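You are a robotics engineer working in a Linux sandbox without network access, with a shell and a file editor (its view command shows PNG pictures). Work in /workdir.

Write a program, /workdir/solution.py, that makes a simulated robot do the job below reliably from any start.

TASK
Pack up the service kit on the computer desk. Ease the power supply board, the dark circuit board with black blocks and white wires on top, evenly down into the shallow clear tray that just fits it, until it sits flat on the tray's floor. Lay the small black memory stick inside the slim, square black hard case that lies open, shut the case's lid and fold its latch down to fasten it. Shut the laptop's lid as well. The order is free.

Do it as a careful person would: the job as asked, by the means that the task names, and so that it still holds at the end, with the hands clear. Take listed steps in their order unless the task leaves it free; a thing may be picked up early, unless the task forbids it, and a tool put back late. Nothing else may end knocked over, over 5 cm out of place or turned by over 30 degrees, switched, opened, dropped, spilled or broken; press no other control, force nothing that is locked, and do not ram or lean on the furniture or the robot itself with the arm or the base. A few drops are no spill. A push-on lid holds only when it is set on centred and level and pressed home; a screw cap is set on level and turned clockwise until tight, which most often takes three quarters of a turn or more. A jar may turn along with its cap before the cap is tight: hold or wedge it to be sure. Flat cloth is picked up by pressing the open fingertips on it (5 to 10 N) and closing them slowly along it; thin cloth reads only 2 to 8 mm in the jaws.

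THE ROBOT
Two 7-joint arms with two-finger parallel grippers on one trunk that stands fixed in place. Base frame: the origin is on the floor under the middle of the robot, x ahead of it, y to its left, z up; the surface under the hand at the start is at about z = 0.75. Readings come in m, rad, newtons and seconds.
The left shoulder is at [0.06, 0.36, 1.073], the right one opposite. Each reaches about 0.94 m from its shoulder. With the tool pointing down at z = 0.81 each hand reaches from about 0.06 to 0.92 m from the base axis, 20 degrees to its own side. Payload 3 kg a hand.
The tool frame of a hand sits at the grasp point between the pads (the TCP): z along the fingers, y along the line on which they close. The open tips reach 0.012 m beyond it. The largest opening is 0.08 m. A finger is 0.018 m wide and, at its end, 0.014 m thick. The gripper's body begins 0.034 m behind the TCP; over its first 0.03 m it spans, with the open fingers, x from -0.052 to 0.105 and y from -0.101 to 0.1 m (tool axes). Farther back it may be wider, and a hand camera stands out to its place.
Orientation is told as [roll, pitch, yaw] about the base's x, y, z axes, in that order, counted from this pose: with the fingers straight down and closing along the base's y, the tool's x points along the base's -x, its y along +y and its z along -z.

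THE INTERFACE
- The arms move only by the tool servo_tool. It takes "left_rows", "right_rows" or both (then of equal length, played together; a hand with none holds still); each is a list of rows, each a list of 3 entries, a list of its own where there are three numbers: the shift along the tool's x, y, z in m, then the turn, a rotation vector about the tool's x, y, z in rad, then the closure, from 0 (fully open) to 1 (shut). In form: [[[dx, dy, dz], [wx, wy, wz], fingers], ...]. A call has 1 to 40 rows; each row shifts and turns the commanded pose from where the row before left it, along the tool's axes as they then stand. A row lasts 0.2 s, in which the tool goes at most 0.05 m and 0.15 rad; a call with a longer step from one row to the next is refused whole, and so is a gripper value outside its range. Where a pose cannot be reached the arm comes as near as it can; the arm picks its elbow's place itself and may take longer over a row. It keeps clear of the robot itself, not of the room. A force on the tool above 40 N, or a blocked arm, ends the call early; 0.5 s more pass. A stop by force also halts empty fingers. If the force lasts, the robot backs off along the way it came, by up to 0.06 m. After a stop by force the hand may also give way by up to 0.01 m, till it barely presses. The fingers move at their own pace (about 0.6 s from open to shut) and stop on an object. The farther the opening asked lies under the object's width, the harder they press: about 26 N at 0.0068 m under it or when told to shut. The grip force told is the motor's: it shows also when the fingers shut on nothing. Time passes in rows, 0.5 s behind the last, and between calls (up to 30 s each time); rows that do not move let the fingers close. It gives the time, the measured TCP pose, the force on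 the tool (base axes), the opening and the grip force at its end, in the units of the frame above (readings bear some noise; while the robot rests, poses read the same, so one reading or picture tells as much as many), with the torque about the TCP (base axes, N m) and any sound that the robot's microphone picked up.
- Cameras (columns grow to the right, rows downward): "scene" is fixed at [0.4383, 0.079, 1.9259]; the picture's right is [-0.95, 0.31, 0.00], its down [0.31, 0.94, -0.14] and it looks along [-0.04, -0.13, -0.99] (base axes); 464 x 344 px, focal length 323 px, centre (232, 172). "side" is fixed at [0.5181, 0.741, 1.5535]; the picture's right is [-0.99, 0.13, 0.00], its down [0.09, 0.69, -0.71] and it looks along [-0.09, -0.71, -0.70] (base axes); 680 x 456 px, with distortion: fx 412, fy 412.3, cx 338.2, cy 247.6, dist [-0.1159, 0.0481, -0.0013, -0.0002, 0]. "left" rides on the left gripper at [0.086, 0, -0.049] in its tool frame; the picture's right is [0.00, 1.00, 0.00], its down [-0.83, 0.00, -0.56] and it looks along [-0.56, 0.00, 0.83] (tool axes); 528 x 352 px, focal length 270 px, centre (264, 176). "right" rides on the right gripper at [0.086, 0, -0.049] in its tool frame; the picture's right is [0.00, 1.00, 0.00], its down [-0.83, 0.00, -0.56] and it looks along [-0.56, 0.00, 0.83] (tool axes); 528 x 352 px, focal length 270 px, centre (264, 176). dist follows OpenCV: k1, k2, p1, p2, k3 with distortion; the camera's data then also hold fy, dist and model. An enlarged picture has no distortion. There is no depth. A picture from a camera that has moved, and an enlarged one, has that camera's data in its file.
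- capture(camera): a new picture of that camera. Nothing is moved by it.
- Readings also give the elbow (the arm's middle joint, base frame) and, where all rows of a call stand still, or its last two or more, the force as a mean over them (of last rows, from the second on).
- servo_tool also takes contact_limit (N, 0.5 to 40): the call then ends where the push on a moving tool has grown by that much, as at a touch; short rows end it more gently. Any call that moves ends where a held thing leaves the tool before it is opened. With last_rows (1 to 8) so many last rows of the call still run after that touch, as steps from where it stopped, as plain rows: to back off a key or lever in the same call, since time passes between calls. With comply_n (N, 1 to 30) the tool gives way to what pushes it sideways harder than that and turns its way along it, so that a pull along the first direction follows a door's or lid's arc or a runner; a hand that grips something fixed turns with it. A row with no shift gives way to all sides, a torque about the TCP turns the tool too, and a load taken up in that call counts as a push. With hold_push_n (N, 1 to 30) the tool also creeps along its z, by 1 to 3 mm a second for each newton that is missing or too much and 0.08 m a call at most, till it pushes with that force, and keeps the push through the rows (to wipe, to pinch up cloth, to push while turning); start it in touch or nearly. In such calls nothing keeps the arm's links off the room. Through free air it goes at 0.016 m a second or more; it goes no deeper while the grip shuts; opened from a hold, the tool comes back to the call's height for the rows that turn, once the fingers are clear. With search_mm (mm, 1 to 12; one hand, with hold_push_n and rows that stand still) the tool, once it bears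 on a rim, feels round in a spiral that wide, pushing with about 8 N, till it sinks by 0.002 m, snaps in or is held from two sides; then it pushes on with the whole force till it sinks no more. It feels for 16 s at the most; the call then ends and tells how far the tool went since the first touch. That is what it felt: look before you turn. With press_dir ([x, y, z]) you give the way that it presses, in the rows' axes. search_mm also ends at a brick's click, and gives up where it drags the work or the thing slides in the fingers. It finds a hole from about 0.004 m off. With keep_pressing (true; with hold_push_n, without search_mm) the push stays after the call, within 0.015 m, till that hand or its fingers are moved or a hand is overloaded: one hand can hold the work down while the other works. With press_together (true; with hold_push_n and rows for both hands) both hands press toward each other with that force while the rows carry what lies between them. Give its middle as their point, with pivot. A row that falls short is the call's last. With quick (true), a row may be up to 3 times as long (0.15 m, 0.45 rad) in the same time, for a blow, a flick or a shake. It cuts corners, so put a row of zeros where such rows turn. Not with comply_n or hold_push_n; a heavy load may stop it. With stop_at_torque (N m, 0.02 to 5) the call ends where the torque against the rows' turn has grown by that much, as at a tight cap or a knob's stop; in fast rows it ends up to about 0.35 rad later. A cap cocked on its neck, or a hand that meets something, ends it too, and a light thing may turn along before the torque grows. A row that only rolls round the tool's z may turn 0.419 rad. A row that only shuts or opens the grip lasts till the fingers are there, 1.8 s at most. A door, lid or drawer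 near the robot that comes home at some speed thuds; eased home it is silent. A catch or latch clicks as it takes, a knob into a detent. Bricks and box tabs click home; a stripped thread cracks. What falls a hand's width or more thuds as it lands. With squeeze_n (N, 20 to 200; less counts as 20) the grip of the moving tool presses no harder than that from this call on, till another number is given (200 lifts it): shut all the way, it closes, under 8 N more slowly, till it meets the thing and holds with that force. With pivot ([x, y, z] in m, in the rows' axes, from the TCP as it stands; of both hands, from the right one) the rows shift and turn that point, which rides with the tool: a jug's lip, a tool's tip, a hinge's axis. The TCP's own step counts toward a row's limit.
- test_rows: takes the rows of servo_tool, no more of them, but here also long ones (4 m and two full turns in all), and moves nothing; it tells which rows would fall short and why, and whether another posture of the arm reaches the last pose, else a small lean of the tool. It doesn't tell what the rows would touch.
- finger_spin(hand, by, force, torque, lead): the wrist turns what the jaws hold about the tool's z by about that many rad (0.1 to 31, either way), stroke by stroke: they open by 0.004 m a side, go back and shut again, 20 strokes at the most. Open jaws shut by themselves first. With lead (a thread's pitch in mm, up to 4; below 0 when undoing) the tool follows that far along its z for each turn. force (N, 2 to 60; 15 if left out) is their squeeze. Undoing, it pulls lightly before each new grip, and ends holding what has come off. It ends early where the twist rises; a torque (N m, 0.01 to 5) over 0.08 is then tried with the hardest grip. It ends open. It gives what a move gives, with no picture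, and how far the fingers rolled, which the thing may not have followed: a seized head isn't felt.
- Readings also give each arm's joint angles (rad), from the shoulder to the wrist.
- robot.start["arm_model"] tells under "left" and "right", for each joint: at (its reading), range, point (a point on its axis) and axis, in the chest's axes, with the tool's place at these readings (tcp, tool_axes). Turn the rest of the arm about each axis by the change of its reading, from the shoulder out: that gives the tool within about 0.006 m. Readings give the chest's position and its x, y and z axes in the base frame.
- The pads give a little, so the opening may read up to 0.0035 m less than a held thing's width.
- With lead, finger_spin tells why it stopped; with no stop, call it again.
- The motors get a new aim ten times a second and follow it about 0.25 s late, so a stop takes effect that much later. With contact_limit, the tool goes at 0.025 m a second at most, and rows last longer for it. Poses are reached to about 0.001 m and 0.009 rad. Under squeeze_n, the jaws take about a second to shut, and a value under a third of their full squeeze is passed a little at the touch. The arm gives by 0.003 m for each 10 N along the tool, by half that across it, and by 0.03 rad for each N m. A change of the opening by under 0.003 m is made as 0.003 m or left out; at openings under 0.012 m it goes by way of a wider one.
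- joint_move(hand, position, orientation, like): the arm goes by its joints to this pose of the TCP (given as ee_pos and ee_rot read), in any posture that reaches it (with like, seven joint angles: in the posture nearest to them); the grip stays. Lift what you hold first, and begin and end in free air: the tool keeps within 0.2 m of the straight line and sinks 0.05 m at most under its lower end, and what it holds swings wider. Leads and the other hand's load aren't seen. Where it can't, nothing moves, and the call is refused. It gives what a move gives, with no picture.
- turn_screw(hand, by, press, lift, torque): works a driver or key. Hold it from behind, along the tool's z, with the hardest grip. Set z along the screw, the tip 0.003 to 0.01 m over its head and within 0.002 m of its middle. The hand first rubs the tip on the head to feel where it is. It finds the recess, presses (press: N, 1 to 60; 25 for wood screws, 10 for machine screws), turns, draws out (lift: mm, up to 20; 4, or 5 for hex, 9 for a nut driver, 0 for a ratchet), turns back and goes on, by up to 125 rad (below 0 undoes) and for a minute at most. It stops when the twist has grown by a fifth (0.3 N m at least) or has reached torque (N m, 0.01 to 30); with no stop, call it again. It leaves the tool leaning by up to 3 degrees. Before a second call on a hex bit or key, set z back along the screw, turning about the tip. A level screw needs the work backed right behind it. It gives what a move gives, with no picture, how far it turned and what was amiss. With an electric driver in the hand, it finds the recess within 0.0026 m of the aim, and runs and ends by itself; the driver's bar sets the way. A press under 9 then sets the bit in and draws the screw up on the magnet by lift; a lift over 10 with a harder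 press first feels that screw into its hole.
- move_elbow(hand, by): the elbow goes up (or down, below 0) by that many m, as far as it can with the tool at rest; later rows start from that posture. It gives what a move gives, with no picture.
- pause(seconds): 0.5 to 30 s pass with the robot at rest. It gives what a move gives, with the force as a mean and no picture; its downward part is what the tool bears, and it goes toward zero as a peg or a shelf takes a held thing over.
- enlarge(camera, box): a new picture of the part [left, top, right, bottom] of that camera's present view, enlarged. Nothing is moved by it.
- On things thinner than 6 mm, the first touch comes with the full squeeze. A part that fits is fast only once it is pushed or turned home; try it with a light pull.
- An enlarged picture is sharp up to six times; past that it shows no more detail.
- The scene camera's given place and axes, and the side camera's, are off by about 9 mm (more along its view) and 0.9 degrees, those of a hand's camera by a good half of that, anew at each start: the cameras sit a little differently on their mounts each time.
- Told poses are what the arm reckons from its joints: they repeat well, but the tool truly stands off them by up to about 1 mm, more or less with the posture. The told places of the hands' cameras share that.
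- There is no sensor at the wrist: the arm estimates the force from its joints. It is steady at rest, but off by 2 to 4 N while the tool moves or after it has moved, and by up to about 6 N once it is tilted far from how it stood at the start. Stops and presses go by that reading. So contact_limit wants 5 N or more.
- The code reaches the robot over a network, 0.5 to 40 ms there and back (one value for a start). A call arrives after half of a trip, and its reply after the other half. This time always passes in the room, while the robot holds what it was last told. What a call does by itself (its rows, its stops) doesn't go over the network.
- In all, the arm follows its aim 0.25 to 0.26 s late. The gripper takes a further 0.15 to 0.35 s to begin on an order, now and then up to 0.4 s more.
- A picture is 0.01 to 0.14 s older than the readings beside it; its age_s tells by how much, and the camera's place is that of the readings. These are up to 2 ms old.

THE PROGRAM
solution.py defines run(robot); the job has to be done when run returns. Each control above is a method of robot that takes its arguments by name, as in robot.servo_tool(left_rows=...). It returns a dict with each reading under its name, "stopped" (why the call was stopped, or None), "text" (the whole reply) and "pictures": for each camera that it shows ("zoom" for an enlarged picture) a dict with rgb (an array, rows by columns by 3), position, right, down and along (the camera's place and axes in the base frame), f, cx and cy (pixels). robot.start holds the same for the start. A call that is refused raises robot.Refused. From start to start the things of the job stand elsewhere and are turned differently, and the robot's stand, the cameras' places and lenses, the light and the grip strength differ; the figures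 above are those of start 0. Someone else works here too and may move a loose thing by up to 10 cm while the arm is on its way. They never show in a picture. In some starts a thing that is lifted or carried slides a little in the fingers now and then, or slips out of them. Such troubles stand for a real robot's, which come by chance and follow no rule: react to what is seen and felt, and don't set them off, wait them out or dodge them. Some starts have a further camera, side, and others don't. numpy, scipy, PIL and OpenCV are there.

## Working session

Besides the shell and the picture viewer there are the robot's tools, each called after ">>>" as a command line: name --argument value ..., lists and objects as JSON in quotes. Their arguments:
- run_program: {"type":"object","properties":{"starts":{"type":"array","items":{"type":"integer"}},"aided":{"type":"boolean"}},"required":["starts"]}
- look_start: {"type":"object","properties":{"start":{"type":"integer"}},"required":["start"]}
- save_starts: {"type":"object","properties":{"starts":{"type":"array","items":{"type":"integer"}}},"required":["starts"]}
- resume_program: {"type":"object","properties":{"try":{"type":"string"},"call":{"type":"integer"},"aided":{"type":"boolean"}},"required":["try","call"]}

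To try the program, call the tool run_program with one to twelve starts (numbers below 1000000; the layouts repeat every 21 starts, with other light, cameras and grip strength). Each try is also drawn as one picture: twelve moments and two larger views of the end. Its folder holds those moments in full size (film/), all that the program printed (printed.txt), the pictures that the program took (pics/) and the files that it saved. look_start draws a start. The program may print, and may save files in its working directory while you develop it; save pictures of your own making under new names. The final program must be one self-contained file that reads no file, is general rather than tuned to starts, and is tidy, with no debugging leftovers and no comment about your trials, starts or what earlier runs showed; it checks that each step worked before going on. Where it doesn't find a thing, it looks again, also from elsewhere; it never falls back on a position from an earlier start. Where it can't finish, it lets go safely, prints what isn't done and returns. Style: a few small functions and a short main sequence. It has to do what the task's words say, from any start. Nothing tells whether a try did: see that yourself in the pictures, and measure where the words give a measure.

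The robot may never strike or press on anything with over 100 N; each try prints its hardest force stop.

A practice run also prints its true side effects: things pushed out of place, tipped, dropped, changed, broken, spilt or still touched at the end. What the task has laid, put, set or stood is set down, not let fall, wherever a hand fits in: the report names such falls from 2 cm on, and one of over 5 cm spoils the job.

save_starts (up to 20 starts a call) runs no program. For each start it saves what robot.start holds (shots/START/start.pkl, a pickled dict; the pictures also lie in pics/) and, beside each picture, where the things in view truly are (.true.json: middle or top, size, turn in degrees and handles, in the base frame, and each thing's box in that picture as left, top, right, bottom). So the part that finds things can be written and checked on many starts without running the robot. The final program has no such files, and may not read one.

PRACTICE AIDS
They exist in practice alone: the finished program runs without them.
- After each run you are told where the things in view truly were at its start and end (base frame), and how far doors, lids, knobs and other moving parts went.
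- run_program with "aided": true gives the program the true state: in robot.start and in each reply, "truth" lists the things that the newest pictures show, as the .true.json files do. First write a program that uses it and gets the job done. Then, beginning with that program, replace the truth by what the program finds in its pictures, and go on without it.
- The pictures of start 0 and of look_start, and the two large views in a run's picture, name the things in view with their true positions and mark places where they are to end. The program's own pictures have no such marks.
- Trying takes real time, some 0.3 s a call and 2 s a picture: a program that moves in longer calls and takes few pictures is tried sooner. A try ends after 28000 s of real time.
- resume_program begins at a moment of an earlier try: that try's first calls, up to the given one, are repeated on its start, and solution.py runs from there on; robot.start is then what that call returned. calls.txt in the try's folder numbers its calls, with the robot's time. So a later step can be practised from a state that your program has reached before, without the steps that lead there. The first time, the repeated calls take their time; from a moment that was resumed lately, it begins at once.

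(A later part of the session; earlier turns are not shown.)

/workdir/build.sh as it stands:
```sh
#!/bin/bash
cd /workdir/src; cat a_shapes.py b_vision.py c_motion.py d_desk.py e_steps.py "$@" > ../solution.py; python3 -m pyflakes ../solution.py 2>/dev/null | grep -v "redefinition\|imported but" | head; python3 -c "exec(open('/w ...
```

```bash
cd /workdir && cat src/e_steps.py; cat src/x_log.py
```

```text
# ---------------------------------------------------------------- handling

def descent(pose, height):
    return [shift(z=height) @ pose, pose]


def approach(desk, arm, thing, options):
    """Goes to the start of the best option, looks at the thing once more, and returns the option's poses."""
    choice = desk.choose(arm, thing, options)
    if not choice:
        raise Failed(f"the hand has no room at the {thing.name}")
    opening, poses = choice
    arm.travel(thing.frame @ poses[0])
    if thing in (desk.case, desk.board, desk.stick):
        desk.confirm(arm, thing)
    if not arm.load:
        arm.grip(opening)
    return [thing.frame @ pose for pose in poses]


def slide(desk, arm, thing, offset):
    """Draws a thing over the desk under the shut fingertips."""
    local = offset @ thing.frame[:3, :3]
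    spot = thing.spot + 0.005 * local / norm(local) + [0, 0, 0.012]
    presses = [(20 * norm(lean), tool(*spot, yaw, *lean)) for yaw in np.arange(12) * PI / 6 for lean in LEANS[:5]]
    options = [(cost, 0, [*descent(pose, 0.1), shift(*local) @ pose]) for cost, pose in presses]
    above, start, _ = approach(desk, arm, thing, options)
    arm.move(above, shift(z=0.02) @ start)
    if abs(arm.touch(start)) < 0.005:
        arm.servo([shift(*offset) @ arm.pose], 0.003, hold_push_n=6)
    arm.rise(0.1)
    desk.find(thing)


def make_room(desk, arm, thing, options, *without):
    """If no option leaves the hand room, slides the thing a little way to where one does."""
    if desk.choose(arm, thing, options, *without):
        return
    others, shifts = arm.obstacles(thing, *without), {}
    for length, way in itertools.product((0.012, 0.02, 0.03, 0.04), np.arange(8) * PI / 4):
        offset = length * np.array([np.cos(way), np.sin(way), 0])
        moved = thing.at(shift(*offset) @ thing.frame)
        if all(other.distance(apply(moved.frame, thing.parts[0].grid)).min() > 0 for other in arm.obstacles(thing)):
            shifts.update({cost + 250 * length: offset for cost, _, _ in arm.rank(moved, options, others)})
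    if not shifts:
        raise Failed(f"the hand has no room at the {thing.name}")
    slide(desk, arm, thing, shifts[min(shifts)])


def pick(desk, arm, thing, options):
    """Grips a thing; returns the picture of it in the fingers."""
    above, grasp = approach(desk, arm, thing, options)
    arm.move(above, grasp @ shift(z=-0.04))
    desk.confirm(arm, thing)
    arm.servo([grasp], 0.003, contact_limit=6)
    if (arm.pose - grasp)[2, 3] > 0.003:
        raise Failed(f"the fingers met something on their way to the {thing.name}")
    arm.grip(0, squeeze_n=40)
    if abs(arm.read("width") - thing.width) > 0.005:
        raise Failed(f"the fingers missed the {thing.name}")
    arm.load, arm.hold, arm.source = thing, inv(grasp) @ thing.frame, grasp
    arm.hold[1, 3] = 0
    held = arm.look()
    arm.rise(0.015)
    return held


def put(arm, pose, tolerance):
    """Lowers the load till it bears, and lets go of it if it stands as low as it should."""
    arm.move(shift(z=(arm.pose - pose)[2, 3]) @ pose, shift(z=0.028) @ pose, step=0.015)
    if not -0.005 < arm.touch(pose) < tolerance:
        raise Failed(f"the {arm.load.name} did not come to rest where it should")
    let_go(arm)


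def let_go(arm):
    arm.load = None
    arm.grip(min(0.08, arm.read("width") + 0.007))
    arm.rise(0.1)


def recover(arm):
    """Takes a load back, sets down whatever is in the fingers, and lifts the hand clear."""
    with contextlib.suppress(Failed):
        if arm.load:
            arm.rise(max(0.005, 0.035 - (arm.pose - arm.source)[2, 3]))
            arm.travel(shift(z=0.035) @ arm.source)
    arm.load = None
    if arm.opening == 0 and arm.read("width") > 0.002:
        arm.touch(shift(z=DESK + 0.02 - arm.pose[2, 3]) @ arm.pose)
        let_go(arm)
    elif arm.pose[2, 3] < DESK + 0.1:
        arm.rise(0.1)


# ---------------------------------------------------------------- the steps

def lids_cross(desk):
    """Whether the case's open lid stands in the way of the laptop's."""
    sweep = desk.laptop.at(desk.laptop.frame, parts=[laptop_parts(angle)[1] for angle in range(0, 101, 5)])
    return desk.case.place is not None and any(
        sweep.distance(apply(desk.case.frame, part.grid)).min() < 0.005 for part in desk.case.parts)


def shut_laptop(desk):
    laptop, arm = desk.laptop, desk.left
    arcs = [[tool(*apply(laptop_lid(angle), [-0.192 - 0.0003 * angle, y, 0.022]), lean_y=-0.45)
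             for angle in np.linspace(103.5, 4, 11)] for y in (0, 0.05, 0.1)]
    options = [(arc[0][1, 3], 0, [shift(z=0.045) @ arc[0], *arc]) for arc in arcs]
    above, hook, *arc = approach(desk, arm, laptop, options)
    arm.move(above, hook, contact_limit=8)
    arm.move(*arc, step=0.012)
    if not arm.meets(0.029):
        raise Failed("the laptop's lid does not lie on its base")
    arm.rise(0.15)
    laptop.parts = SHUT_LAPTOP


def stow_stick(desk):
    stick, case = desk.stick, desk.case
    grasps = [(0.015 / (opening - 0.018), opening, descent(tool(0, y, 0.0145, yaw), 0.1))
              for opening in (0.04, 0.032, 0.026) for y in (-0.004, 0.006) for yaw in QUARTERS[1::2]]
    places = [(20 * abs(y), 0.028, descent(tool(0, y, 0.0175, yaw), 0.035))
              for y in (0, -0.01, -0.02) for yaw in np.arange(12) * PI / 6]
    relays = [(abs(y) - 100 * x, 0.026, descent(tool(x, y, 0.0145, yaw), 0.045))
              for x in (-0.265, -0.275) for y in (0, 0.06) for yaw in np.arange(8) * PI / 4]
    front = Thing("front of the desk", [], place=desk.laptop.place)
    for _ in range(3):
        views = desk.find(case)
        if case.parts is not OPEN_CASE:
            raise Failed("the case does not lie open")
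        if locate_plug(stick, views, Box((-60, 60), (-58, 62), (3, 3), case.frame)):
            return
        desk.find(stick)
        arm = desk.right if desk.right.rank(stick, grasps, desk.right.obstacles(stick)) else desk.left
        make_room(desk, arm, stick, grasps)
        direct = arm is desk.right or desk.choose(arm, case, places)
        pick(desk, arm, stick, grasps)
        put(arm, approach(desk, arm, *((case, places) if direct else (front, relays)))[-1], 0.012)
    raise Failed("the stick is not seen in the case")


def shut_case(desk):
    case, arm, options = desk.case, desk.right, []
    for x, yaw, lean in itertools.product((-0.04, 0.04), QUARTERS, LEANS):
        arc = [tool(*apply(case_lid(angle), [x, -0.11 - 0.0002 * angle, 0.022]), yaw, *lean)
               for angle in np.linspace(118, 5, 8)]
        options.append((4 * norm(lean), 0, [arc[0] @ shift(z=-0.05), *arc]))
    desk.find(case)
    above, behind, *arc = approach(desk, arm, case, options)
    arm.move(above, behind, contact_limit=6)
    arm.move(*arc, step=0.012)
    if not arm.meets(0.03):
        raise Failed("the case's lid does not lie on its rim")
    arm.rise(0.1)
    case.parts = SHUT_CASE


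def fasten_latch(desk):
    case, arm = desk.case, desk.right
    stroke = (-0.079, 0.12), (-0.079, 0.05), (-0.079, 0.017), (-0.068, 0.017)
    options = [(cost, 0, [tool(0, y - half, z, yaw) for y, z in stroke])
               for yaw, half, cost in zip(QUARTERS, (0.014, 0.007) * 2, (0, -1) * 2)]
    desk.find(case)
    above, over, down, home = approach(desk, arm, case, options)
    arm.move(above, over)
    arm.move(down, home, down, step=0.003)
    if "click" not in (arm.reply.get("heard") or ""):
        raise Failed("the latch did not click")
    arm.rise(0.1)


def seat_board(desk):
    board, tray, arm = desk.board, desk.tray, desk.right
    grasps = [(500 * z, 0.08, descent(tool(-0.009, 0, z, yaw), 0.1)) for yaw in (0, PI) for z in (0.034, 0.037)]

    def places(grasp):
        return [(0, 0.08, descent(placed(z=TRAY_FLOOR, yaw=yaw) @ grasp, 0.035)) for yaw in (0, PI)]

    def check_hold():
        if drift(board, held, arm.look()) > 6:
            raise Failed("the board slid in the fingers")

    def seated():
        return (abs(apply(inv(tray.frame) @ board.frame, board.parts[0].corners)) < (0.077, 0.057, 0.017)).all()

    desk.find(tray)
    desk.find(board)
    if seated():
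        return
    make_room(desk, arm, tray, places(grasps[0][2][1]), board)
    make_room(desk, arm, board, grasps)
    held = pick(desk, arm, board, grasps)
    check_hold()
    seat = approach(desk, arm, tray, places(inv(arm.hold)))[-1]
    check_hold()
    put(arm, seat, 0.005)
    desk.find(board, tray)
    if not seated():
        raise Failed("the board does not sit flat in the tray")


def attempt(desk, step):
    """Tries a step a few times, leaving the hands free after each failure; tells whether it worked."""
    for _ in range(4):
        try:
            step(desk)
            return True
        except (Failed, desk.left.robot.Refused) as trouble:
            print(f"{step.__name__}: {trouble}")
            for arm in desk.arms:
                with contextlib.suppress(Failed, arm.robot.Refused):
                    recover(arm)
    return False


def run(robot):
    desk = Desk(robot)
    waits_for = {shut_laptop: None, stow_stick: None, shut_case: stow_stick, seat_board: None, fasten_latch: shut_case}
    if attempt(desk, Desk.survey):
        if lids_cross(desk):
            waits_for[shut_laptop] = shut_case
        for step in list(waits_for) * 3:
            if step in waits_for and waits_for[step] not in waits_for and attempt(desk, step):
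                del waits_for[step]
    for arm in desk.arms:
        with contextlib.suppress(Failed):
            arm.park()
    for step in waits_for:
        print("Not done:", step.__name__.replace("_", " the "))


# ======== development harness
import pickle, sys, time, traceback
NM={'case':'hard tool wallet','board':'power supply board','tray':'parts tray','stick':'memory stick','laptop':'laptop lid','lid':'hard tool wallet lid','latch':'hard tool wallet latch'}
class Spy:
    def __init__(s,r): s.r=r;s.start=r.start;s.Refused=r.Refused;s.T={};s.log=[];s.note('start',{},r.start)
    def note(s,n,k,o):
        for t in o.get('truth') or []:
            if t['name'] in NM.values(): s.T[t['name']]=t
        f=sys._getframe(2);st=[]
        while f and f.f_code.co_name!='run': st.append(f.f_code.co_name);f=f.f_back
        s.log.append(dict(call=n,args=k,stack=st[::-1],T=dict(s.T),seen=[t['name'] for t in o.get('truth') or []],o={a:b for a,b in o.items() if a not in('pictures','truth')}))
    def __getattr__(s,n):
        def f(**k):
            o=getattr(s.r,n)(**k);s.note(n,k,o);return o
        return f
def tplace(T,n):
    if n=='laptop': return np.array([*T['laptop lid']['pivot'][:2],DESK,0,0,0])
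    t=T[NM[n]];return np.array([*(t.get('centre') or t['top'])[:2],DESK,rad(t['yaw']),0,0])
_fit=fit
def fit(t,views,others,loose=LEVEL,learn=False):
    p=t.place.copy();r=_fit(t,views,others,loose,learn);who=sys._getframe(1).f_code.co_name
    if who!='score' and 'SPY' in globals(): SPY.log.append(dict(call='fit',who=who,name=t.name,before=p,place=t.place.copy(),tally=r,views=len(views),learn=learn,loose=len(loose),mount=views[0].mount.errors.copy(),firm=views[0].mount.firmness.copy(),shut=t.parts is SHUT_CASE,T=dict(SPY.T),others={o.name:(o.place.copy(),o.parts[1%len(o.parts)].corners[:,2].max()<.05) for o in others}))
    return r
_run=run;_print=print
def print(*a,**k): SPY.log.append(dict(call='print',text=' '.join(map(str,a))));_print(' '.join(map(str,a))[:100])
def say(*a): SPY.log.append(dict(call='say',text=' '.join(map(str,a))))
def run(robot):
    global SPY;SPY=Spy(robot)
    try: _run(SPY)
    except Exception: say(traceback.format_exc());print('CRASH',traceback.format_exc()[-150:])
    SPY.capture(camera='scene');pickle.dump(SPY.log,open('log.pkl','wb'))
```

```bash
cd /workdir && ./build.sh x_log.py && cat rep.py show.py && ls runs | tail -20
```

```text
969 ../solution.py
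# summary of tries: outcome, elbow gap, worst fit errors and shares, slides
exec(open('pv.py').read())
from show import st
for run in sorted(sum((RUNS(a) for a in sys.argv[1].split(',')),[]),key=lambda r:int(r.split('start')[1])):
    L=pickle.load(open(f'runs/{run}/log.pkl','rb'));C=[e for e in L if 'o' in e];T=C[-1]['T'];wall=T['laptop lid']['pivot'][1]-.72
    gap=min(e['o']['right_elbow'][1]-wall for e in C if 'right_elbow' in e['o'])
    F=lambda n:placed(*tplace(T,n));b=place_of(inv(F('tray'))@F('board'));s=place_of(inv(F('case'))@F('stick'))
    ok=abs(b[:2]).max()<.009 and b[2]<.0055 and abs(s[:2]).max()<.06 and s[2]<.006 and all(abs(T[n]['now'])<2 for n in('laptop lid','hard tool wallet lid','hard tool wallet latch'))
    W={}
    for e in L:
        if e['call']=='fit' and e['learn']:
            d=norm((e['place']-tplace(e['T'],e['name']))[:2])*1e3;w=W.setdefault(e['name'][0]+'s'*e['shut'],[0,1]);w[0]=max(w[0],d);w[1]=min(w[1],share(e['tally']))
    cf=[(np.prod(e['tally'][0]/e['tally'][1]),norm((e['place']-e['before'])[:2])*1e3) for e in L if e['call']=='fit' and e['who']=='confirm' and e['tally'][1].min()>=5 and norm((e['before']-tplace(e['T'],e['name']))[:2])<.005]
    press=[v for e in C for k,v in e['o'].items() if 'hardest' in k]
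    print(run[9:],'OK' if ok else 'FAIL','elbow %.0f'%(gap*1e3),'seat %.0f,%.0f'%tuple(b[:2]*1e3),' '.join(f'{k}{v[0]:.0f}/{v[1]*100:.0f}' for k,v in W.items()),'conf %.2f %.1f'%(min(c[0] for c in cf),max(c[1] for c in cf)) if cf else '',*press[-1:])
    prev=None
    for k,e in enumerate(C):
        if e['call']!='servo_tool': continue
        h='left' if 'left_rows' in e['args'] else 'right';o=e['o'];w=o[h+'_width']
        n='board' if abs(w-.07)<.002 else 'stick' if abs(w-.0175)<.002 else None
        if not n or NM[n] not in e['seen']: prev=prev if n else None;continue
        t=st(e['T'],n);rel=np.r_[Rotation.from_euler('z',-o[h+'_ee_rot'][2]).apply(np.array(t[:3])-o[h+'_ee_pos'])*1e3,t[4]]
        if prev is not None and abs(rel-prev).max()>2.5: print('    slide',k,n,e['stack'][-3],(rel-prev).round())
        prev=rel
import pickle,sys,numpy as np
NM={'case':'hard tool wallet','board':'power supply board','tray':'parts tray','stick':'memory stick'}
def st(T,n):
    t=T.get(NM[n]);return t and (*(t.get('centre') or t['top']),t['yaw'],t.get('tilt',0))
if __name__=='__main__':
  L=pickle.load(open(f'runs/{sys.argv[1]}/log.pkl','rb'));pat=sys.argv[2] if len(sys.argv)>2 else '';prev={};k=-1
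  for e in L:
    if e['call']=='fit':
        if pat and pat in s and (e['learn'] or e['who']=='confirm'): print('   fit',e['who'],e['name'],e['place'].round(4)[:3],round(np.degrees(e['place'][3]),1),e['tally'].astype(int).tolist())
        continue
    if e['call'] in('print','say'):
        if 'no room at the laptop' not in e['text']: print('   >>',e['text'].replace(chr(10),' ')[-110:])
        continue
    k+=1;o=e['o'];T=e['T'];cur={n:st(T,n) for n in NM};cur.update({n[-9:]:T[n]['now'] for n in T if 'now' in T[n]})
    if cur['tray']: cur['tray']=cur['tray'][:2]+cur['tray'][3:4]
    ch={n:v for n,v in cur.items() if prev.get(n)!=v};prev=cur;s='/'.join(x for x in e['stack'] if x not in('servo','f'))
    if pat not in s or (e['call']=='test_rows' and 'short:' not in o['text']) or (e['call']=='enlarge'): continue
    h='left' if 'left_rows' in e['args'] else 'right'
    x=''
    if e['call']=='servo_tool': x=f"{h[0]} {o[h+'_ee_pos']} y{o[h+'_ee_rot'][2]:.2f} F{o[h+'_ft_force']} w{o[h+'_width']} {(o['stopped'] or '').split(':')[-1][:24]} "+' '.join(f'{a}:{b}' for a,b in o.items() if not a.startswith(('left','right','chest')) and a not in('t','text') and not a.startswith('stopped'))
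    elif e['call']=='test_rows': x=o['text'][:90]
    else: x=e['call']
    print(k,o.get('t',''),s[-16:],x.replace(', ',' '),str(ch or '').replace(', ',' '))
014_start6
014_start7
014_start8
014_start9
015_start108
015_start116
015_start117
015_start123
016_start210
016_start211
016_start213
016_start220
016_start221
016_start222
016_start223
016_start224
016_start225
016_start226
016_start228
016_start230
```

>>> run_program --starts '[211,230,224,6,0,5,17,19,4,39]' --aided true

```text
start 211: the program ran to its end; ended at 3217 s after 2561 calls; force stops 1, the hardest at 44 N; side effects: none; picture: runs/017_start211/film.png
truly, at the start (base frame, m): power supply board middle [0.42, -0.428, 0.774], turned -161.0 degrees; parts tray top [0.674, -0.29, 0.754], turned -102.0 degrees; memory stick middle [0.471, 0.342, 0.754], turned -75.0 degrees; hard tool wallet middle [0.363, -0.181, 0.761], turned 155.0 degrees; hard tool wallet lid middle [0.323, -0.266, 0.834], turned to 110.0 degrees (shut 0.0, open 110.0); hard tool wallet latch middle [0.311, -0.291, 0.905], turned to 80.0 degrees (shut 0.0, open 80.0); laptop lid middle [0.62, 0.15, 0.887], turned to 101.0 degrees (shut 0.0, open 125.0); black cable pouch middle [0.798, 0.093, 1.178], turned -90.0 degrees; black box file middle [0.815, -0.015, 1.216], turned -90.0 degrees; small speaker middle [0.81, -0.014, 1.021], turned -90.0 degrees; cream box middle [0.78, 0.11, 0.981], turned -90.0 degrees; sheet of notes middle [0.705, 0.181, 1.334], its own corners [[0.641, 0.286, 1.3], [0.641, 0.076, 1.3], [0.782, 0.076, 1.341], [0.782, 0.286, 1.341]], 92% lying open; oil bottle middle [0.74, 0.25, 1.176], turned -90.0 degrees; small glue bottle middle [0.72, 0.322, 1.156], turned -90.0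 degrees; lacquer can middle [0.725, 0.032, 1.449], turned -140.0 degrees; washer tin middle [0.74, 0.29, 0.976], turned -90.0 degrees
truly, at the end (base frame, m): power supply board middle [0.644, -0.289, 0.778], turned -102.0 degrees; parts tray top [0.645, -0.29, 0.754], turned -102.0 degrees; memory stick middle [0.36, -0.189, 0.758], turned 155.0 degrees; hard tool wallet middle [0.36, -0.187, 0.761], turned 155.0 degrees; hard tool wallet lid middle [0.359, -0.188, 0.776], turned to -0.0 degrees (shut 0.0, open 110.0); hard tool wallet latch middle [0.389, -0.124, 0.768], turned to 0.0 degrees (shut 0.0, open 80.0); laptop lid middle [0.485, 0.151, 0.775], turned to -0.0 degrees (shut 0.0, open 125.0); small glue bottle middle [0.72, 0.322, 1.156], turned -90.0 degrees; white mains lead hank middle [0.636, 0.47, 0.894], turned -90.0 degrees; oil bottle middle [0.74, 0.25, 1.176], turned -90.0 degrees; small white cap middle [0.405, 0.338, 0.757], turned -90.0 degrees; yellow ruler middle [0.395, 0.378, 0.751], turned -80.0 degrees; black mains lead hank middle [0.673, 0.47, 0.894], turned -90.0 degrees; black socket driver middle [0.459, 0.532, 0.744], turned -90.0 degrees; sheet of notes middle [0.705, 0.181, 1.334], its own corners [[0.641, 0.286, 1.3], [0.641, 0.076, 1.3], [0.782, 0.076, 1.341], [0.782, 0.286, 1.341]], 92% lying open; grey screwdriver middle [0.413, 0.576, 0.732], turned -30.0 degrees
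truly, parts that move: hard tool wallet lid turns from 0 (shut) to 110 (open) degrees: 110 at the start, -0 to 110 on the way, -0 at the end; hard tool wallet latch turns from 0 (shut) to 80 (open) degrees: 80 at the start, 0 to 80 on the way, 0 at the end; laptop lid turns from 0 (shut) to 125 (open) degrees: 101 at the start, -0 to 101 on the way, -0 at the end; laptop power button slides from 0 (shut) to 2 (open) mm: -0 at the start, -0 to 0.2 on the way, 0.2 at the end
seat_board: the board slid in the fingers
seat_board: found no board
seat_board: found no board
seat_board: found no board
fasten_latch: the case is no longer where it was
fasten_latch: the case is no longer where it was
fasten_latch: the case is no longer where it was
fasten_latch: the case is no longer where it was
seat_board: found no board
seat_board: found no board
seat_board: found no board
seat_board: found no board
fasten_latch: the right hand did not arrive (stopped in row 3 (right hand): the force on the tool pa
fasten_latch: the right hand did not arrive (stopped in row 6 (right hand): the arm was blocked (for
fasten_latch: the right hand did not arrive (stopped in row 7 (right hand): the arm was blocked; the
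fasten_latch: the right hand did not arrive (stopped in row 1 (right hand): the arm was blocked (for

start 230: the program ran to its end; ended at 502 s after 379 calls; force stops 0; side effects: none; picture: runs/017_start230/film.png
truly, at the start (base frame, m): power supply board middle [0.444, -0.441, 0.774], turned 47.0 degrees; parts tray top [0.623, -0.196, 0.754], turned 114.0 degrees; memory stick middle [0.471, 0.342, 0.754], turned -75.0 degrees; hard tool wallet middle [0.393, -0.119, 0.761], turned -82.0 degrees; hard tool wallet lid middle [0.486, -0.106, 0.834], turned to 110.0 degrees (shut 0.0, open 110.0); hard tool wallet latch middle [0.513, -0.102, 0.905], turned to 80.0 degrees (shut 0.0, open 80.0); laptop lid middle [0.62, 0.15, 0.887], turned to 101.0 degrees (shut 0.0, open 125.0); oil bottle middle [0.74, 0.25, 1.176], turned -90.0 degrees; black cable pouch middle [0.798, 0.093, 1.178], turned -90.0 degrees; sheet of notes middle [0.705, 0.181, 1.334], its own corners [[0.641, 0.286, 1.3], [0.641, 0.076, 1.3], [0.782, 0.076, 1.341], [0.782, 0.286, 1.341]], 92% lying open; small glue bottle middle [0.72, 0.322, 1.156], turned -90.0 degrees; cream box middle [0.78, 0.11, 0.981], turned -90.0 degrees; black box file middle [0.815, -0.015, 1.216], turned -90.0 degrees; small speaker middle [0.81, -0.014, 1.021], turned -90.0 degrees; washer tin middle [0.74, 0.29, 0.976], turned -90.0 degrees; lacquer can middle [0.725, 0.032, 1.449], turned -140.0 degrees
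truly, at the end (base frame, m): power supply board middle [0.625, -0.196, 0.778], turned 114.0 degrees; parts tray top [0.623, -0.196, 0.754], turned 114.0 degrees; memory stick middle [0.405, -0.116, 0.758], turned -82.0 degrees; hard tool wallet middle [0.4, -0.118, 0.761], turned -82.0 degrees; hard tool wallet lid middle [0.402, -0.118, 0.776], turned to -0.0 degrees (shut 0.0, open 110.0); hard tool wallet latch middle [0.332, -0.128, 0.768], turned to -0.0 degrees (shut 0.0, open 80.0); laptop lid middle [0.484, 0.15, 0.775], turned to -0.0 degrees (shut 0.0, open 125.0); small glue bottle middle [0.72, 0.322, 1.156], turned -90.0 degrees; white mains lead hank middle [0.636, 0.47, 0.894], turned -90.0 degrees; oil bottle middle [0.74, 0.25, 1.176], turned -90.0 degrees; small white cap middle [0.405, 0.338, 0.757], turned -90.0 degrees; yellow ruler middle [0.395, 0.378, 0.751], turned -80.0 degrees; black mains lead hank middle [0.673, 0.47, 0.894], turned -90.0 degrees; black socket driver middle [0.459, 0.532, 0.744], turned -90.0 degrees; grey screwdriver middle [0.413, 0.576, 0.732], turned -30.0 degrees; sheet of notes middle [0.705, 0.181, 1.334], its own corners [[0.641, 0.286, 1.3], [0.641, 0.076, 1.3], [0.782, 0.076, 1.341], [0.782, 0.286, 1.341]], 92% lying open
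truly, parts that move: hard tool wallet lid turns from 0 (shut) to 110 (open) degrees: 110 at the start, -0 to 110 on the way, -0 at the end; hard tool wallet latch turns from 0 (shut) to 80 (open) degrees: 80 at the start, -0 to 80 on the way, -0 at the end; laptop lid turns from 0 (shut) to 125 (open) degrees: 101 at the start, -0 to 101 on the way, -0 at the end; laptop power button slides from 0 (shut) to 2 (open) mm: -0 at the start, -0 to 0.2 on the way, 0.2 at the end

start 224: the program ran to its end; ended at 533 s after 422 calls; force stops 0; side effects: none; picture: runs/017_start224/film.png
truly, at the start (base frame, m): power supply board middle [0.546, -0.479, 0.774], turned -100.0 degrees; parts tray top [0.681, -0.19, 0.754], turned 16.0 degrees; memory stick middle [0.571, 0.342, 0.754], turned -75.0 degrees; hard tool wallet middle [0.485, -0.195, 0.761], turned -129.0 degrees; hard tool wallet lid middle [0.558, -0.254, 0.834], turned to 110.0 degrees (shut 0.0, open 110.0); hard tool wallet latch middle [0.58, -0.271, 0.905], turned to 80.0 degrees (shut 0.0, open 80.0); laptop lid middle [0.72, 0.15, 0.887], turned to 101.0 degrees (shut 0.0, open 125.0); oil bottle middle [0.84, 0.25, 1.176], turned -90.0 degrees; sheet of notes middle [0.805, 0.181, 1.334], its own corners [[0.741, 0.286, 1.3], [0.741, 0.076, 1.3], [0.882, 0.076, 1.341], [0.882, 0.286, 1.341]], 92% lying open; black cable pouch middle [0.898, 0.093, 1.178], turned -90.0 degrees; small glue bottle middle [0.82, 0.322, 1.156], turned -90.0 degrees; cream box middle [0.88, 0.11, 0.981], turned -90.0 degrees; black box file middle [0.915, -0.015, 1.216], turned -90.0 degrees; washer tin middle [0.84, 0.29, 0.976], turned -90.0 degrees; small speaker middle [0.91, -0.014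, 1.021], turned -90.0 degrees; lacquer can middle [0.825, 0.032, 1.449], turned -140.0 degrees
truly, at the end (base frame, m): power supply board middle [0.678, -0.191, 0.778], turned 16.0 degrees; parts tray top [0.681, -0.19, 0.754], turned 16.0 degrees; memory stick middle [0.493, -0.202, 0.758], turned -129.0 degrees; hard tool wallet middle [0.491, -0.199, 0.761], turned -129.0 degrees; hard tool wallet lid middle [0.492, -0.2, 0.776], turned to -0.0 degrees (shut 0.0, open 110.0); hard tool wallet latch middle [0.437, -0.156, 0.768], turned to 0.0 degrees (shut 0.0, open 80.0); laptop lid middle [0.584, 0.15, 0.775], turned to -0.0 degrees (shut 0.0, open 125.0); small white cap middle [0.505, 0.338, 0.757], turned -90.0 degrees; yellow ruler middle [0.496, 0.375, 0.751], turned -80.0 degrees
truly, parts that move: hard tool wallet lid turns from 0 (shut) to 110 (open) degrees: 110 at the start, -0 to 110 on the way, -0 at the end; hard tool wallet latch turns from 0 (shut) to 80 (open) degrees: 80 at the start, 0 to 80 on the way, 0 at the end; laptop lid turns from 0 (shut) to 125 (open) degrees: 101 at the start, -0 to 101 on the way, -0 at the end; laptop power button slides from 0 (shut) to 2 (open) mm: -0 at the start, -0 to 0.2 on the way, 0.2 at the end
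seat_board: the board is no longer where it was

start 6: the program ran to its end; ended at 492 s after 372 calls; force stops 0; side effects: none; picture: runs/017_start6/film.png
truly, at the start (base frame, m): power supply board middle [0.412, -0.405, 0.774], turned 36.0 degrees; parts tray top [0.66, -0.337, 0.754], turned -120.0 degrees; memory stick middle [0.521, 0.342, 0.754], turned -75.0 degrees; hard tool wallet middle [0.521, -0.14, 0.761], turned -151.0 degrees; hard tool wallet lid middle [0.566, -0.222, 0.834], turned to 110.0 degrees (shut 0.0, open 110.0); hard tool wallet latch middle [0.58, -0.246, 0.905], turned to 80.0 degrees (shut 0.0, open 80.0); laptop lid middle [0.67, 0.15, 0.887], turned to 101.0 degrees (shut 0.0, open 125.0); oil bottle middle [0.79, 0.25, 1.176], turned -90.0 degrees; sheet of notes middle [0.755, 0.181, 1.334], its own corners [[0.691, 0.286, 1.3], [0.691, 0.076, 1.3], [0.832, 0.076, 1.341], [0.832, 0.286, 1.341]], 92% lying open; small glue bottle middle [0.77, 0.322, 1.156], turned -90.0 degrees; black cable pouch middle [0.848, 0.093, 1.178], turned -90.0 degrees; washer tin middle [0.79, 0.29, 0.976], turned -90.0 degrees; cream box middle [0.83, 0.11, 0.981], turned -90.0 degrees; black box file middle [0.865, -0.015, 1.216], turned -90.0 degrees; small speaker middle [0.86, -0.014, 1.021], turned -90.0 degrees; clear parts tray middle [0.66, -0.337, 0.762], turned -120.0 degrees
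truly, at the end (base frame, m): power supply board middle [0.658, -0.336, 0.778], turned 60.0 degrees; parts tray top [0.66, -0.337, 0.754], turned -120.0 degrees; memory stick middle [0.522, -0.147, 0.758], turned -151.0 degrees; hard tool wallet middle [0.523, -0.143, 0.761], turned -151.0 degrees; hard tool wallet lid middle [0.524, -0.145, 0.776], turned to -0.0 degrees (shut 0.0, open 110.0); hard tool wallet latch middle [0.49, -0.082, 0.768], turned to 0.1 degrees (shut 0.0, open 80.0); laptop lid middle [0.534, 0.15, 0.775], turned to -0.0 degrees (shut 0.0, open 125.0); small glue bottle middle [0.77, 0.322, 1.156], turned -90.0 degrees; small white cap middle [0.455, 0.338, 0.757], turned -90.0 degrees; yellow ruler middle [0.445, 0.378, 0.751], turned -80.0 degrees; white mains lead hank middle [0.686, 0.47, 0.894], turned -90.0 degrees
truly, parts that move: hard tool wallet lid turns from 0 (shut) to 110 (open) degrees: 110 at the start, -0 to 110 on the way, -0 at the end; hard tool wallet latch turns from 0 (shut) to 80 (open) degrees: 80 at the start, 0.1 to 80 on the way, 0.1 at the end; laptop lid turns from 0 (shut) to 125 (open) degrees: 101 at the start, -0 to 101 on the way, -0 at the end; laptop power button slides from 0 (shut) to 2 (open) mm: -0 at the start, -0 to 0.2 on the way, 0.2 at the end

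start 0: the program ran to its end; ended at 492 s after 381 calls; force stops 0; side effects: none; picture: runs/017_start0/film.png
truly, at the start (base frame, m): power supply board middle [0.439, -0.379, 0.774], turned 148.0 degrees; parts tray top [0.764, -0.266, 0.754], turned 86.0 degrees; memory stick middle [0.47, 0.388, 0.754], turned 137.0 degrees; hard tool wallet middle [0.519, -0.187, 0.761], turned 119.0 degrees; hard tool wallet lid middle [0.437, -0.233, 0.834], turned to 110.0 degrees (shut 0.0, open 110.0); hard tool wallet latch middle [0.413, -0.246, 0.905], turned to 80.0 degrees (shut 0.0, open 80.0); laptop lid middle [0.67, 0.1, 0.887], turned to 101.0 degrees (shut 0.0, open 125.0)
truly, at the end (base frame, m): power supply board middle [0.748, -0.265, 0.778], turned 87.0 degrees; parts tray top [0.746, -0.266, 0.754], turned 87.0 degrees; memory stick middle [0.512, -0.193, 0.758], turned -61.0 degrees; hard tool wallet middle [0.515, -0.19, 0.761], turned 119.0 degrees; hard tool wallet lid middle [0.513, -0.191, 0.776], turned to -0.0 degrees (shut 0.0, open 110.0); hard tool wallet latch middle [0.575, -0.156, 0.768], turned to 0.0 degrees (shut 0.0, open 80.0); laptop lid middle [0.534, 0.1, 0.775], turned to -0.0 degrees (shut 0.0, open 125.0); red screwdriver middle [0.415, 0.57, 0.747], turned -90.0 degrees; long red screwdriver middle [0.462, 0.57, 0.734], turned -60.0 degrees; grey screwdriver middle [0.463, 0.526, 0.732], turned -30.0 degrees; yellow ruler middle [0.445, 0.328, 0.751], turned -80.0 degrees; small white cap middle [0.455, 0.288, 0.757], turned -90.0 degrees; white mains lead hank middle [0.686, 0.42, 0.894], turned -90.0 degrees; black socket driver middle [0.509, 0.482, 0.744], turned -90.0 degrees; short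 black lead middle [0.458, 0.465, 0.749], turned -90.0 degrees
truly, parts that move: hard tool wallet lid turns from 0 (shut) to 110 (open) degrees: 110 at the start, -0 to 110 on the way, -0 at the end; hard tool wallet latch turns from 0 (shut) to 80 (open) degrees: 80 at the start, 0 to 80 on the way, 0 at the end; laptop lid turns from 0 (shut) to 125 (open) degrees: 101 at the start, -0 to 101 on the way, -0 at the end; laptop power button slides from 0 (shut) to 2 (open) mm: -0 at the start, -0 to 0.2 on the way, 0.2 at the end

start 5: the program ran to its end; ended at 586 s after 449 calls; force stops 0; side effects: none; picture: runs/017_start5/film.png
truly, at the start (base frame, m): power supply board middle [0.622, -0.578, 0.774], turned 173.0 degrees; parts tray top [0.83, -0.284, 0.754], turned 145.0 degrees; memory stick middle [0.519, 0.103, 0.754], turned 157.0 degrees; hard tool wallet middle [0.597, -0.364, 0.761], turned 129.0 degrees; hard tool wallet lid middle [0.523, -0.422, 0.834], turned to 110.0 degrees (shut 0.0, open 110.0); hard tool wallet latch middle [0.502, -0.439, 0.905], turned to 80.0 degrees (shut 0.0, open 80.0); laptop lid middle [0.82, 0.05, 0.887], turned to 101.0 degrees (shut 0.0, open 125.0); laptop middle [0.694, 0.05, 0.761], turned -90.0 degrees; sheet of notes middle [0.905, 0.081, 1.334], its own corners [[0.841, 0.186, 1.3], [0.841, -0.024, 1.3], [0.982, -0.024, 1.341], [0.982, 0.186, 1.341]], 92% lying open; cream box middle [0.98, 0.01, 0.981], turned -90.0 degrees; washer tin middle [0.94, 0.19, 0.976], turned -90.0 degrees
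truly, at the end (base frame, m): power supply board middle [0.83, -0.284, 0.778], turned 146.0 degrees; parts tray top [0.83, -0.284, 0.754], turned 145.0 degrees; memory stick middle [0.591, -0.363, 0.758], turned -82.0 degrees; hard tool wallet middle [0.59, -0.368, 0.761], turned 129.0 degrees; hard tool wallet lid middle [0.589, -0.37, 0.776], turned to -0.0 degrees (shut 0.0, open 110.0); hard tool wallet latch middle [0.644, -0.325, 0.768], turned to 0.0 degrees (shut 0.0, open 80.0); laptop lid middle [0.684, 0.05, 0.775], turned to -0.0 degrees (shut 0.0, open 125.0)
truly, parts that move: hard tool wallet lid turns from 0 (shut) to 110 (open) degrees: 110 at the start, -0 to 110 on the way, -0 at the end; hard tool wallet latch turns from 0 (shut) to 80 (open) degrees: 80 at the start, 0 to 80 on the way, 0 at the end; laptop lid turns from 0 (shut) to 125 (open) degrees: 101 at the start, -0 to 101 on the way, -0 at the end; laptop power button slides from 0 (shut) to 2 (open) mm: -0 at the start, -0 to 0.2 on the way, 0.2 at the end
stow_stick: the stick is no longer where it was

start 17: the program ran to its end; ended at 623 s after 458 calls; force stops 0; side effects: none; picture: runs/017_start17/film.png
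truly, at the start (base frame, m): power supply board middle [0.551, -0.348, 0.774], turned -136.0 degrees; parts tray top [0.803, -0.471, 0.754], turned -118.0 degrees; memory stick middle [0.564, 0.44, 0.754], turned 116.0 degrees; hard tool wallet middle [0.742, -0.25, 0.761], turned 9.0 degrees; hard tool wallet lid middle [0.727, -0.158, 0.834], turned to 110.0 degrees (shut 0.0, open 110.0); hard tool wallet latch middle [0.723, -0.13, 0.905], turned to 80.0 degrees (shut 0.0, open 80.0); laptop lid middle [0.77, 0.15, 0.887], turned to 101.0 degrees (shut 0.0, open 125.0); oil bottle middle [0.89, 0.25, 1.176], turned -90.0 degrees; small glue bottle middle [0.87, 0.322, 1.156], turned -90.0 degrees; sheet of notes middle [0.855, 0.181, 1.334], its own corners [[0.791, 0.286, 1.3], [0.791, 0.076, 1.3], [0.932, 0.076, 1.341], [0.932, 0.286, 1.341]], 92% lying open; black cable pouch middle [0.948, 0.093, 1.178], turned -90.0 degrees; washer tin middle [0.89, 0.29, 0.976], turned -90.0 degrees; cream box middle [0.93, 0.11, 0.981], turned -90.0 degrees; black box file middle [0.965, -0.015, 1.216], turned -90.0 degrees; small speaker middle [0.96, -0.014, 1.021], turned -90.0 degrees; laptop middle [0.644, 0.15, 0.761], turned -90.0 degrees
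truly, at the end (base frame, m): power supply board middle [0.794, -0.47, 0.778], turned 62.0 degrees; parts tray top [0.792, -0.471, 0.754], turned -118.0 degrees; memory stick middle [0.744, -0.242, 0.758], turned 9.0 degrees; hard tool wallet middle [0.742, -0.245, 0.761], turned 9.0 degrees; hard tool wallet lid middle [0.742, -0.243, 0.776], turned to -0.0 degrees (shut 0.0, open 110.0); hard tool wallet latch middle [0.753, -0.313, 0.768], turned to 0.0 degrees (shut 0.0, open 80.0); laptop lid middle [0.634, 0.15, 0.775], turned to -0.0 degrees (shut 0.0, open 125.0)
truly, parts that move: hard tool wallet lid turns from 0 (shut) to 110 (open) degrees: 110 at the start, -0 to 110 on the way, -0 at the end; hard tool wallet latch turns from 0 (shut) to 80 (open) degrees: 80 at the start, 0 to 80 on the way, 0 at the end; laptop lid turns from 0 (shut) to 125 (open) degrees: 101 at the start, -0 to 101 on the way, -0 at the end; laptop power button slides from 0 (shut) to 2 (open) mm: -0 at the start, -0 to 0.2 on the way, 0.2 at the end

start 19: the program ran to its end; ended at 486 s after 343 calls; force stops 0; side effects: none; picture: runs/017_start19/film.png
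truly, at the start (base frame, m): power supply board middle [0.691, -0.384, 0.774], turned -180.0 degrees; parts tray top [0.731, -0.201, 0.754], turned 51.0 degrees; memory stick middle [0.489, 0.365, 0.754], turned 128.0 degrees; hard tool wallet middle [0.486, -0.156, 0.761], turned 5.0 degrees; hard tool wallet lid middle [0.478, -0.063, 0.834], turned to 110.0 degrees (shut 0.0, open 110.0); hard tool wallet latch middle [0.476, -0.035, 0.905], turned to 80.0 degrees (shut 0.0, open 80.0); laptop lid middle [0.72, 0.1, 0.887], turned to 101.0 degrees (shut 0.0, open 125.0); sheet of notes middle [0.805, 0.131, 1.334], its own corners [[0.741, 0.236, 1.3], [0.741, 0.026, 1.3], [0.882, 0.026, 1.341], [0.882, 0.236, 1.341]], 92% lying open; oil bottle middle [0.84, 0.2, 1.176], turned -90.0 degrees; small glue bottle middle [0.82, 0.272, 1.156], turned -90.0 degrees; black cable pouch middle [0.898, 0.043, 1.178], turned -90.0 degrees; lacquer can middle [0.825, -0.018, 1.449], turned -140.0 degrees; black box file middle [0.915, -0.065, 1.216], turned -90.0 degrees; washer tin middle [0.84, 0.24, 0.976], turned -90.0 degrees; flux remover can middle [0.921, 0.091, 1.431], turned -130.0 degrees; cream box middle [0.88, 0.06, 0.981], turned -90.0 degrees
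truly, at the end (base frame, m): power supply board middle [0.731, -0.2, 0.778], turned 51.0 degrees; parts tray top [0.731, -0.201, 0.754], turned 51.0 degrees; memory stick middle [0.49, -0.164, 0.758], turned -145.0 degrees; hard tool wallet middle [0.487, -0.151, 0.761], turned 5.0 degrees; hard tool wallet lid middle [0.486, -0.149, 0.776], turned to -0.0 degrees (shut 0.0, open 110.0); hard tool wallet latch middle [0.492, -0.219, 0.768], turned to 0.0 degrees (shut 0.0, open 80.0); laptop lid middle [0.585, 0.1, 0.775], turned to -0.0 degrees (shut 0.0, open 125.0); red screwdriver middle [0.466, 0.57, 0.747], turned -90.0 degrees; long red screwdriver middle [0.513, 0.57, 0.734], turned -60.0 degrees; grey screwdriver middle [0.513, 0.526, 0.732], turned -30.0 degrees; yellow ruler middle [0.494, 0.329, 0.751], turned -80.0 degrees
truly, parts that move: hard tool wallet lid turns from 0 (shut) to 110 (open) degrees: 110 at the start, -0 to 110 on the way, -0 at the end; hard tool wallet latch turns from 0 (shut) to 80 (open) degrees: 80 at the start, 0 to 80 on the way, 0 at the end; laptop lid turns from 0 (shut) to 125 (open) degrees: 101 at the start, -0 to 101 on the way, -0 at the end; laptop power button slides from 0 (shut) to 2 (open) mm: -0 at the start, -0 to 0.2 on the way, 0.2 at the end

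start 4: the program ran to its end; ended at 542 s after 430 calls; force stops 1, the hardest at 40 N; side effects: none; picture: runs/017_start4/film.png
truly, at the start (base frame, m): power supply board middle [0.479, -0.334, 0.774], turned 53.0 degrees; parts tray top [0.697, -0.389, 0.754], turned -110.0 degrees; memory stick middle [0.436, 0.422, 0.754], turned -85.0 degrees; hard tool wallet middle [0.437, -0.151, 0.761], turned 177.0 degrees; hard tool wallet lid middle [0.433, -0.245, 0.834], turned to 110.0 degrees (shut 0.0, open 110.0); hard tool wallet latch middle [0.431, -0.272, 0.905], turned to 80.0 degrees (shut 0.0, open 80.0); laptop lid middle [0.67, 0.15, 0.887], turned to 101.0 degrees (shut 0.0, open 125.0); sheet of notes middle [0.755, 0.181, 1.334], its own corners [[0.691, 0.286, 1.3], [0.691, 0.076, 1.3], [0.832, 0.076, 1.341], [0.832, 0.286, 1.341]], 92% lying open; black cable pouch middle [0.848, 0.093, 1.178], turned -90.0 degrees; oil bottle middle [0.79, 0.25, 1.176], turned -90.0 degrees; lacquer can middle [0.775, 0.032, 1.449], turned -140.0 degrees; black box file middle [0.865, -0.015, 1.216], turned -90.0 degrees; small glue bottle middle [0.77, 0.322, 1.156], turned -90.0 degrees; cream box middle [0.83, 0.11, 0.981], turned -90.0 degrees; small speaker middle [0.86, -0.014, 1.021], turned -90.0 degrees; flux remover can middle [0.871, 0.141, 1.431], turned -130.0 degrees
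truly, at the end (base frame, m): power supply board middle [0.696, -0.389, 0.778], turned 70.0 degrees; parts tray top [0.697, -0.389, 0.754], turned -110.0 degrees; memory stick middle [0.438, -0.147, 0.758], turned 177.0 degrees; hard tool wallet middle [0.437, -0.154, 0.761], turned 177.0 degrees; hard tool wallet lid middle [0.437, -0.156, 0.776], turned to -0.0 degrees (shut 0.0, open 110.0); hard tool wallet latch middle [0.441, -0.086, 0.768], turned to 0.1 degrees (shut 0.0, open 80.0); laptop lid middle [0.534, 0.15, 0.775], turned to -0.0 degrees (shut 0.0, open 125.0); small glue bottle middle [0.77, 0.322, 1.156], turned -90.0 degrees; small white cap middle [0.455, 0.338, 0.757], turned -90.0 degrees; yellow ruler middle [0.445, 0.38, 0.751], turned -80.0 degrees; white mains lead hank middle [0.686, 0.47, 0.894], turned -90.0 degrees; grey screwdriver middle [0.463, 0.576, 0.732], turned -30.0 degrees
truly, parts that move: hard tool wallet lid turns from 0 (shut) to 110 (open) degrees: 110 at the start, -0 to 110 on the way, -0 at the end; hard tool wallet latch turns from 0 (shut) to 80 (open) degrees: 80 at the start, 0.1 to 80 on the way, 0.1 at the end; laptop lid turns from 0 (shut) to 125 (open) degrees: 101 at the start, -0 to 101 on the way, -0 at the end; laptop power button slides from 0 (shut) to 2 (open) mm: -0 at the start, -0 to 0.2 on the way, 0.2 at the end
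seat_board: the board slid in the fingers

start 39: the program ran to its end; ended at 511 s after 404 calls; force stops 0; side effects: none; picture: runs/017_start39/film.png
truly, at the start (base frame, m): power supply board middle [0.514, -0.439, 0.774], turned -81.0 degrees; parts tray top [0.742, -0.438, 0.754], turned -162.0 degrees; memory stick middle [0.524, 0.425, 0.754], turned -66.0 degrees; hard tool wallet middle [0.602, -0.118, 0.761], turned -180.0 degrees; hard tool wallet lid middle [0.602, -0.212, 0.834], turned to 110.0 degrees (shut 0.0, open 110.0); hard tool wallet latch middle [0.602, -0.239, 0.905], turned to 80.0 degrees (shut 0.0, open 80.0); laptop lid middle [0.72, 0.15, 0.887], turned to 101.0 degrees (shut 0.0, open 125.0); sheet of notes middle [0.805, 0.181, 1.334], its own corners [[0.741, 0.286, 1.3], [0.741, 0.076, 1.3], [0.882, 0.076, 1.341], [0.882, 0.286, 1.341]], 92% lying open; oil bottle middle [0.84, 0.25, 1.176], turned -90.0 degrees; small glue bottle middle [0.82, 0.322, 1.156], turned -90.0 degrees; black cable pouch middle [0.899, 0.093, 1.178], turned -90.0 degrees; washer tin middle [0.84, 0.29, 0.976], turned -90.0 degrees; lacquer can middle [0.825, 0.032, 1.449], turned -140.0 degrees; cream box middle [0.88, 0.11, 0.981], turned -90.0 degrees; flux remover can middle [0.921, 0.141, 1.431], turned -130.0 degrees; black box file middle [0.915, -0.015, 1.216], turned -90.0 degrees
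truly, at the end (base frame, m): power supply board middle [0.743, -0.438, 0.778], turned -162.0 degrees; parts tray top [0.742, -0.438, 0.754], turned -162.0 degrees; memory stick middle [0.603, -0.128, 0.758], turned -180.0 degrees; hard tool wallet middle [0.602, -0.124, 0.761], turned -180.0 degrees; hard tool wallet lid middle [0.602, -0.126, 0.776], turned to -0.0 degrees (shut 0.0, open 110.0); hard tool wallet latch middle [0.602, -0.055, 0.768], turned to 0.0 degrees (shut 0.0, open 80.0); laptop lid middle [0.585, 0.15, 0.775], turned to -0.0 degrees (shut 0.0, open 125.0); small white cap middle [0.505, 0.338, 0.757], turned -90.0 degrees; yellow ruler middle [0.495, 0.379, 0.751], turned -80.0 degrees
truly, parts that move: hard tool wallet lid turns from 0 (shut) to 110 (open) degrees: 110 at the start, -0 to 110 on the way, -0 at the end; hard tool wallet latch turns from 0 (shut) to 80 (open) degrees: 80 at the start, 0 to 80 on the way, 0 at the end; laptop lid turns from 0 (shut) to 125 (open) degrees: 101 at the start, -0 to 101 on the way, -0 at the end; laptop power button slides from 0 (shut) to 2 (open) mm: -0 at the start, -0 to 0.2 on the way, 0.2 at the end
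seat_board: the board is no longer where it was
```

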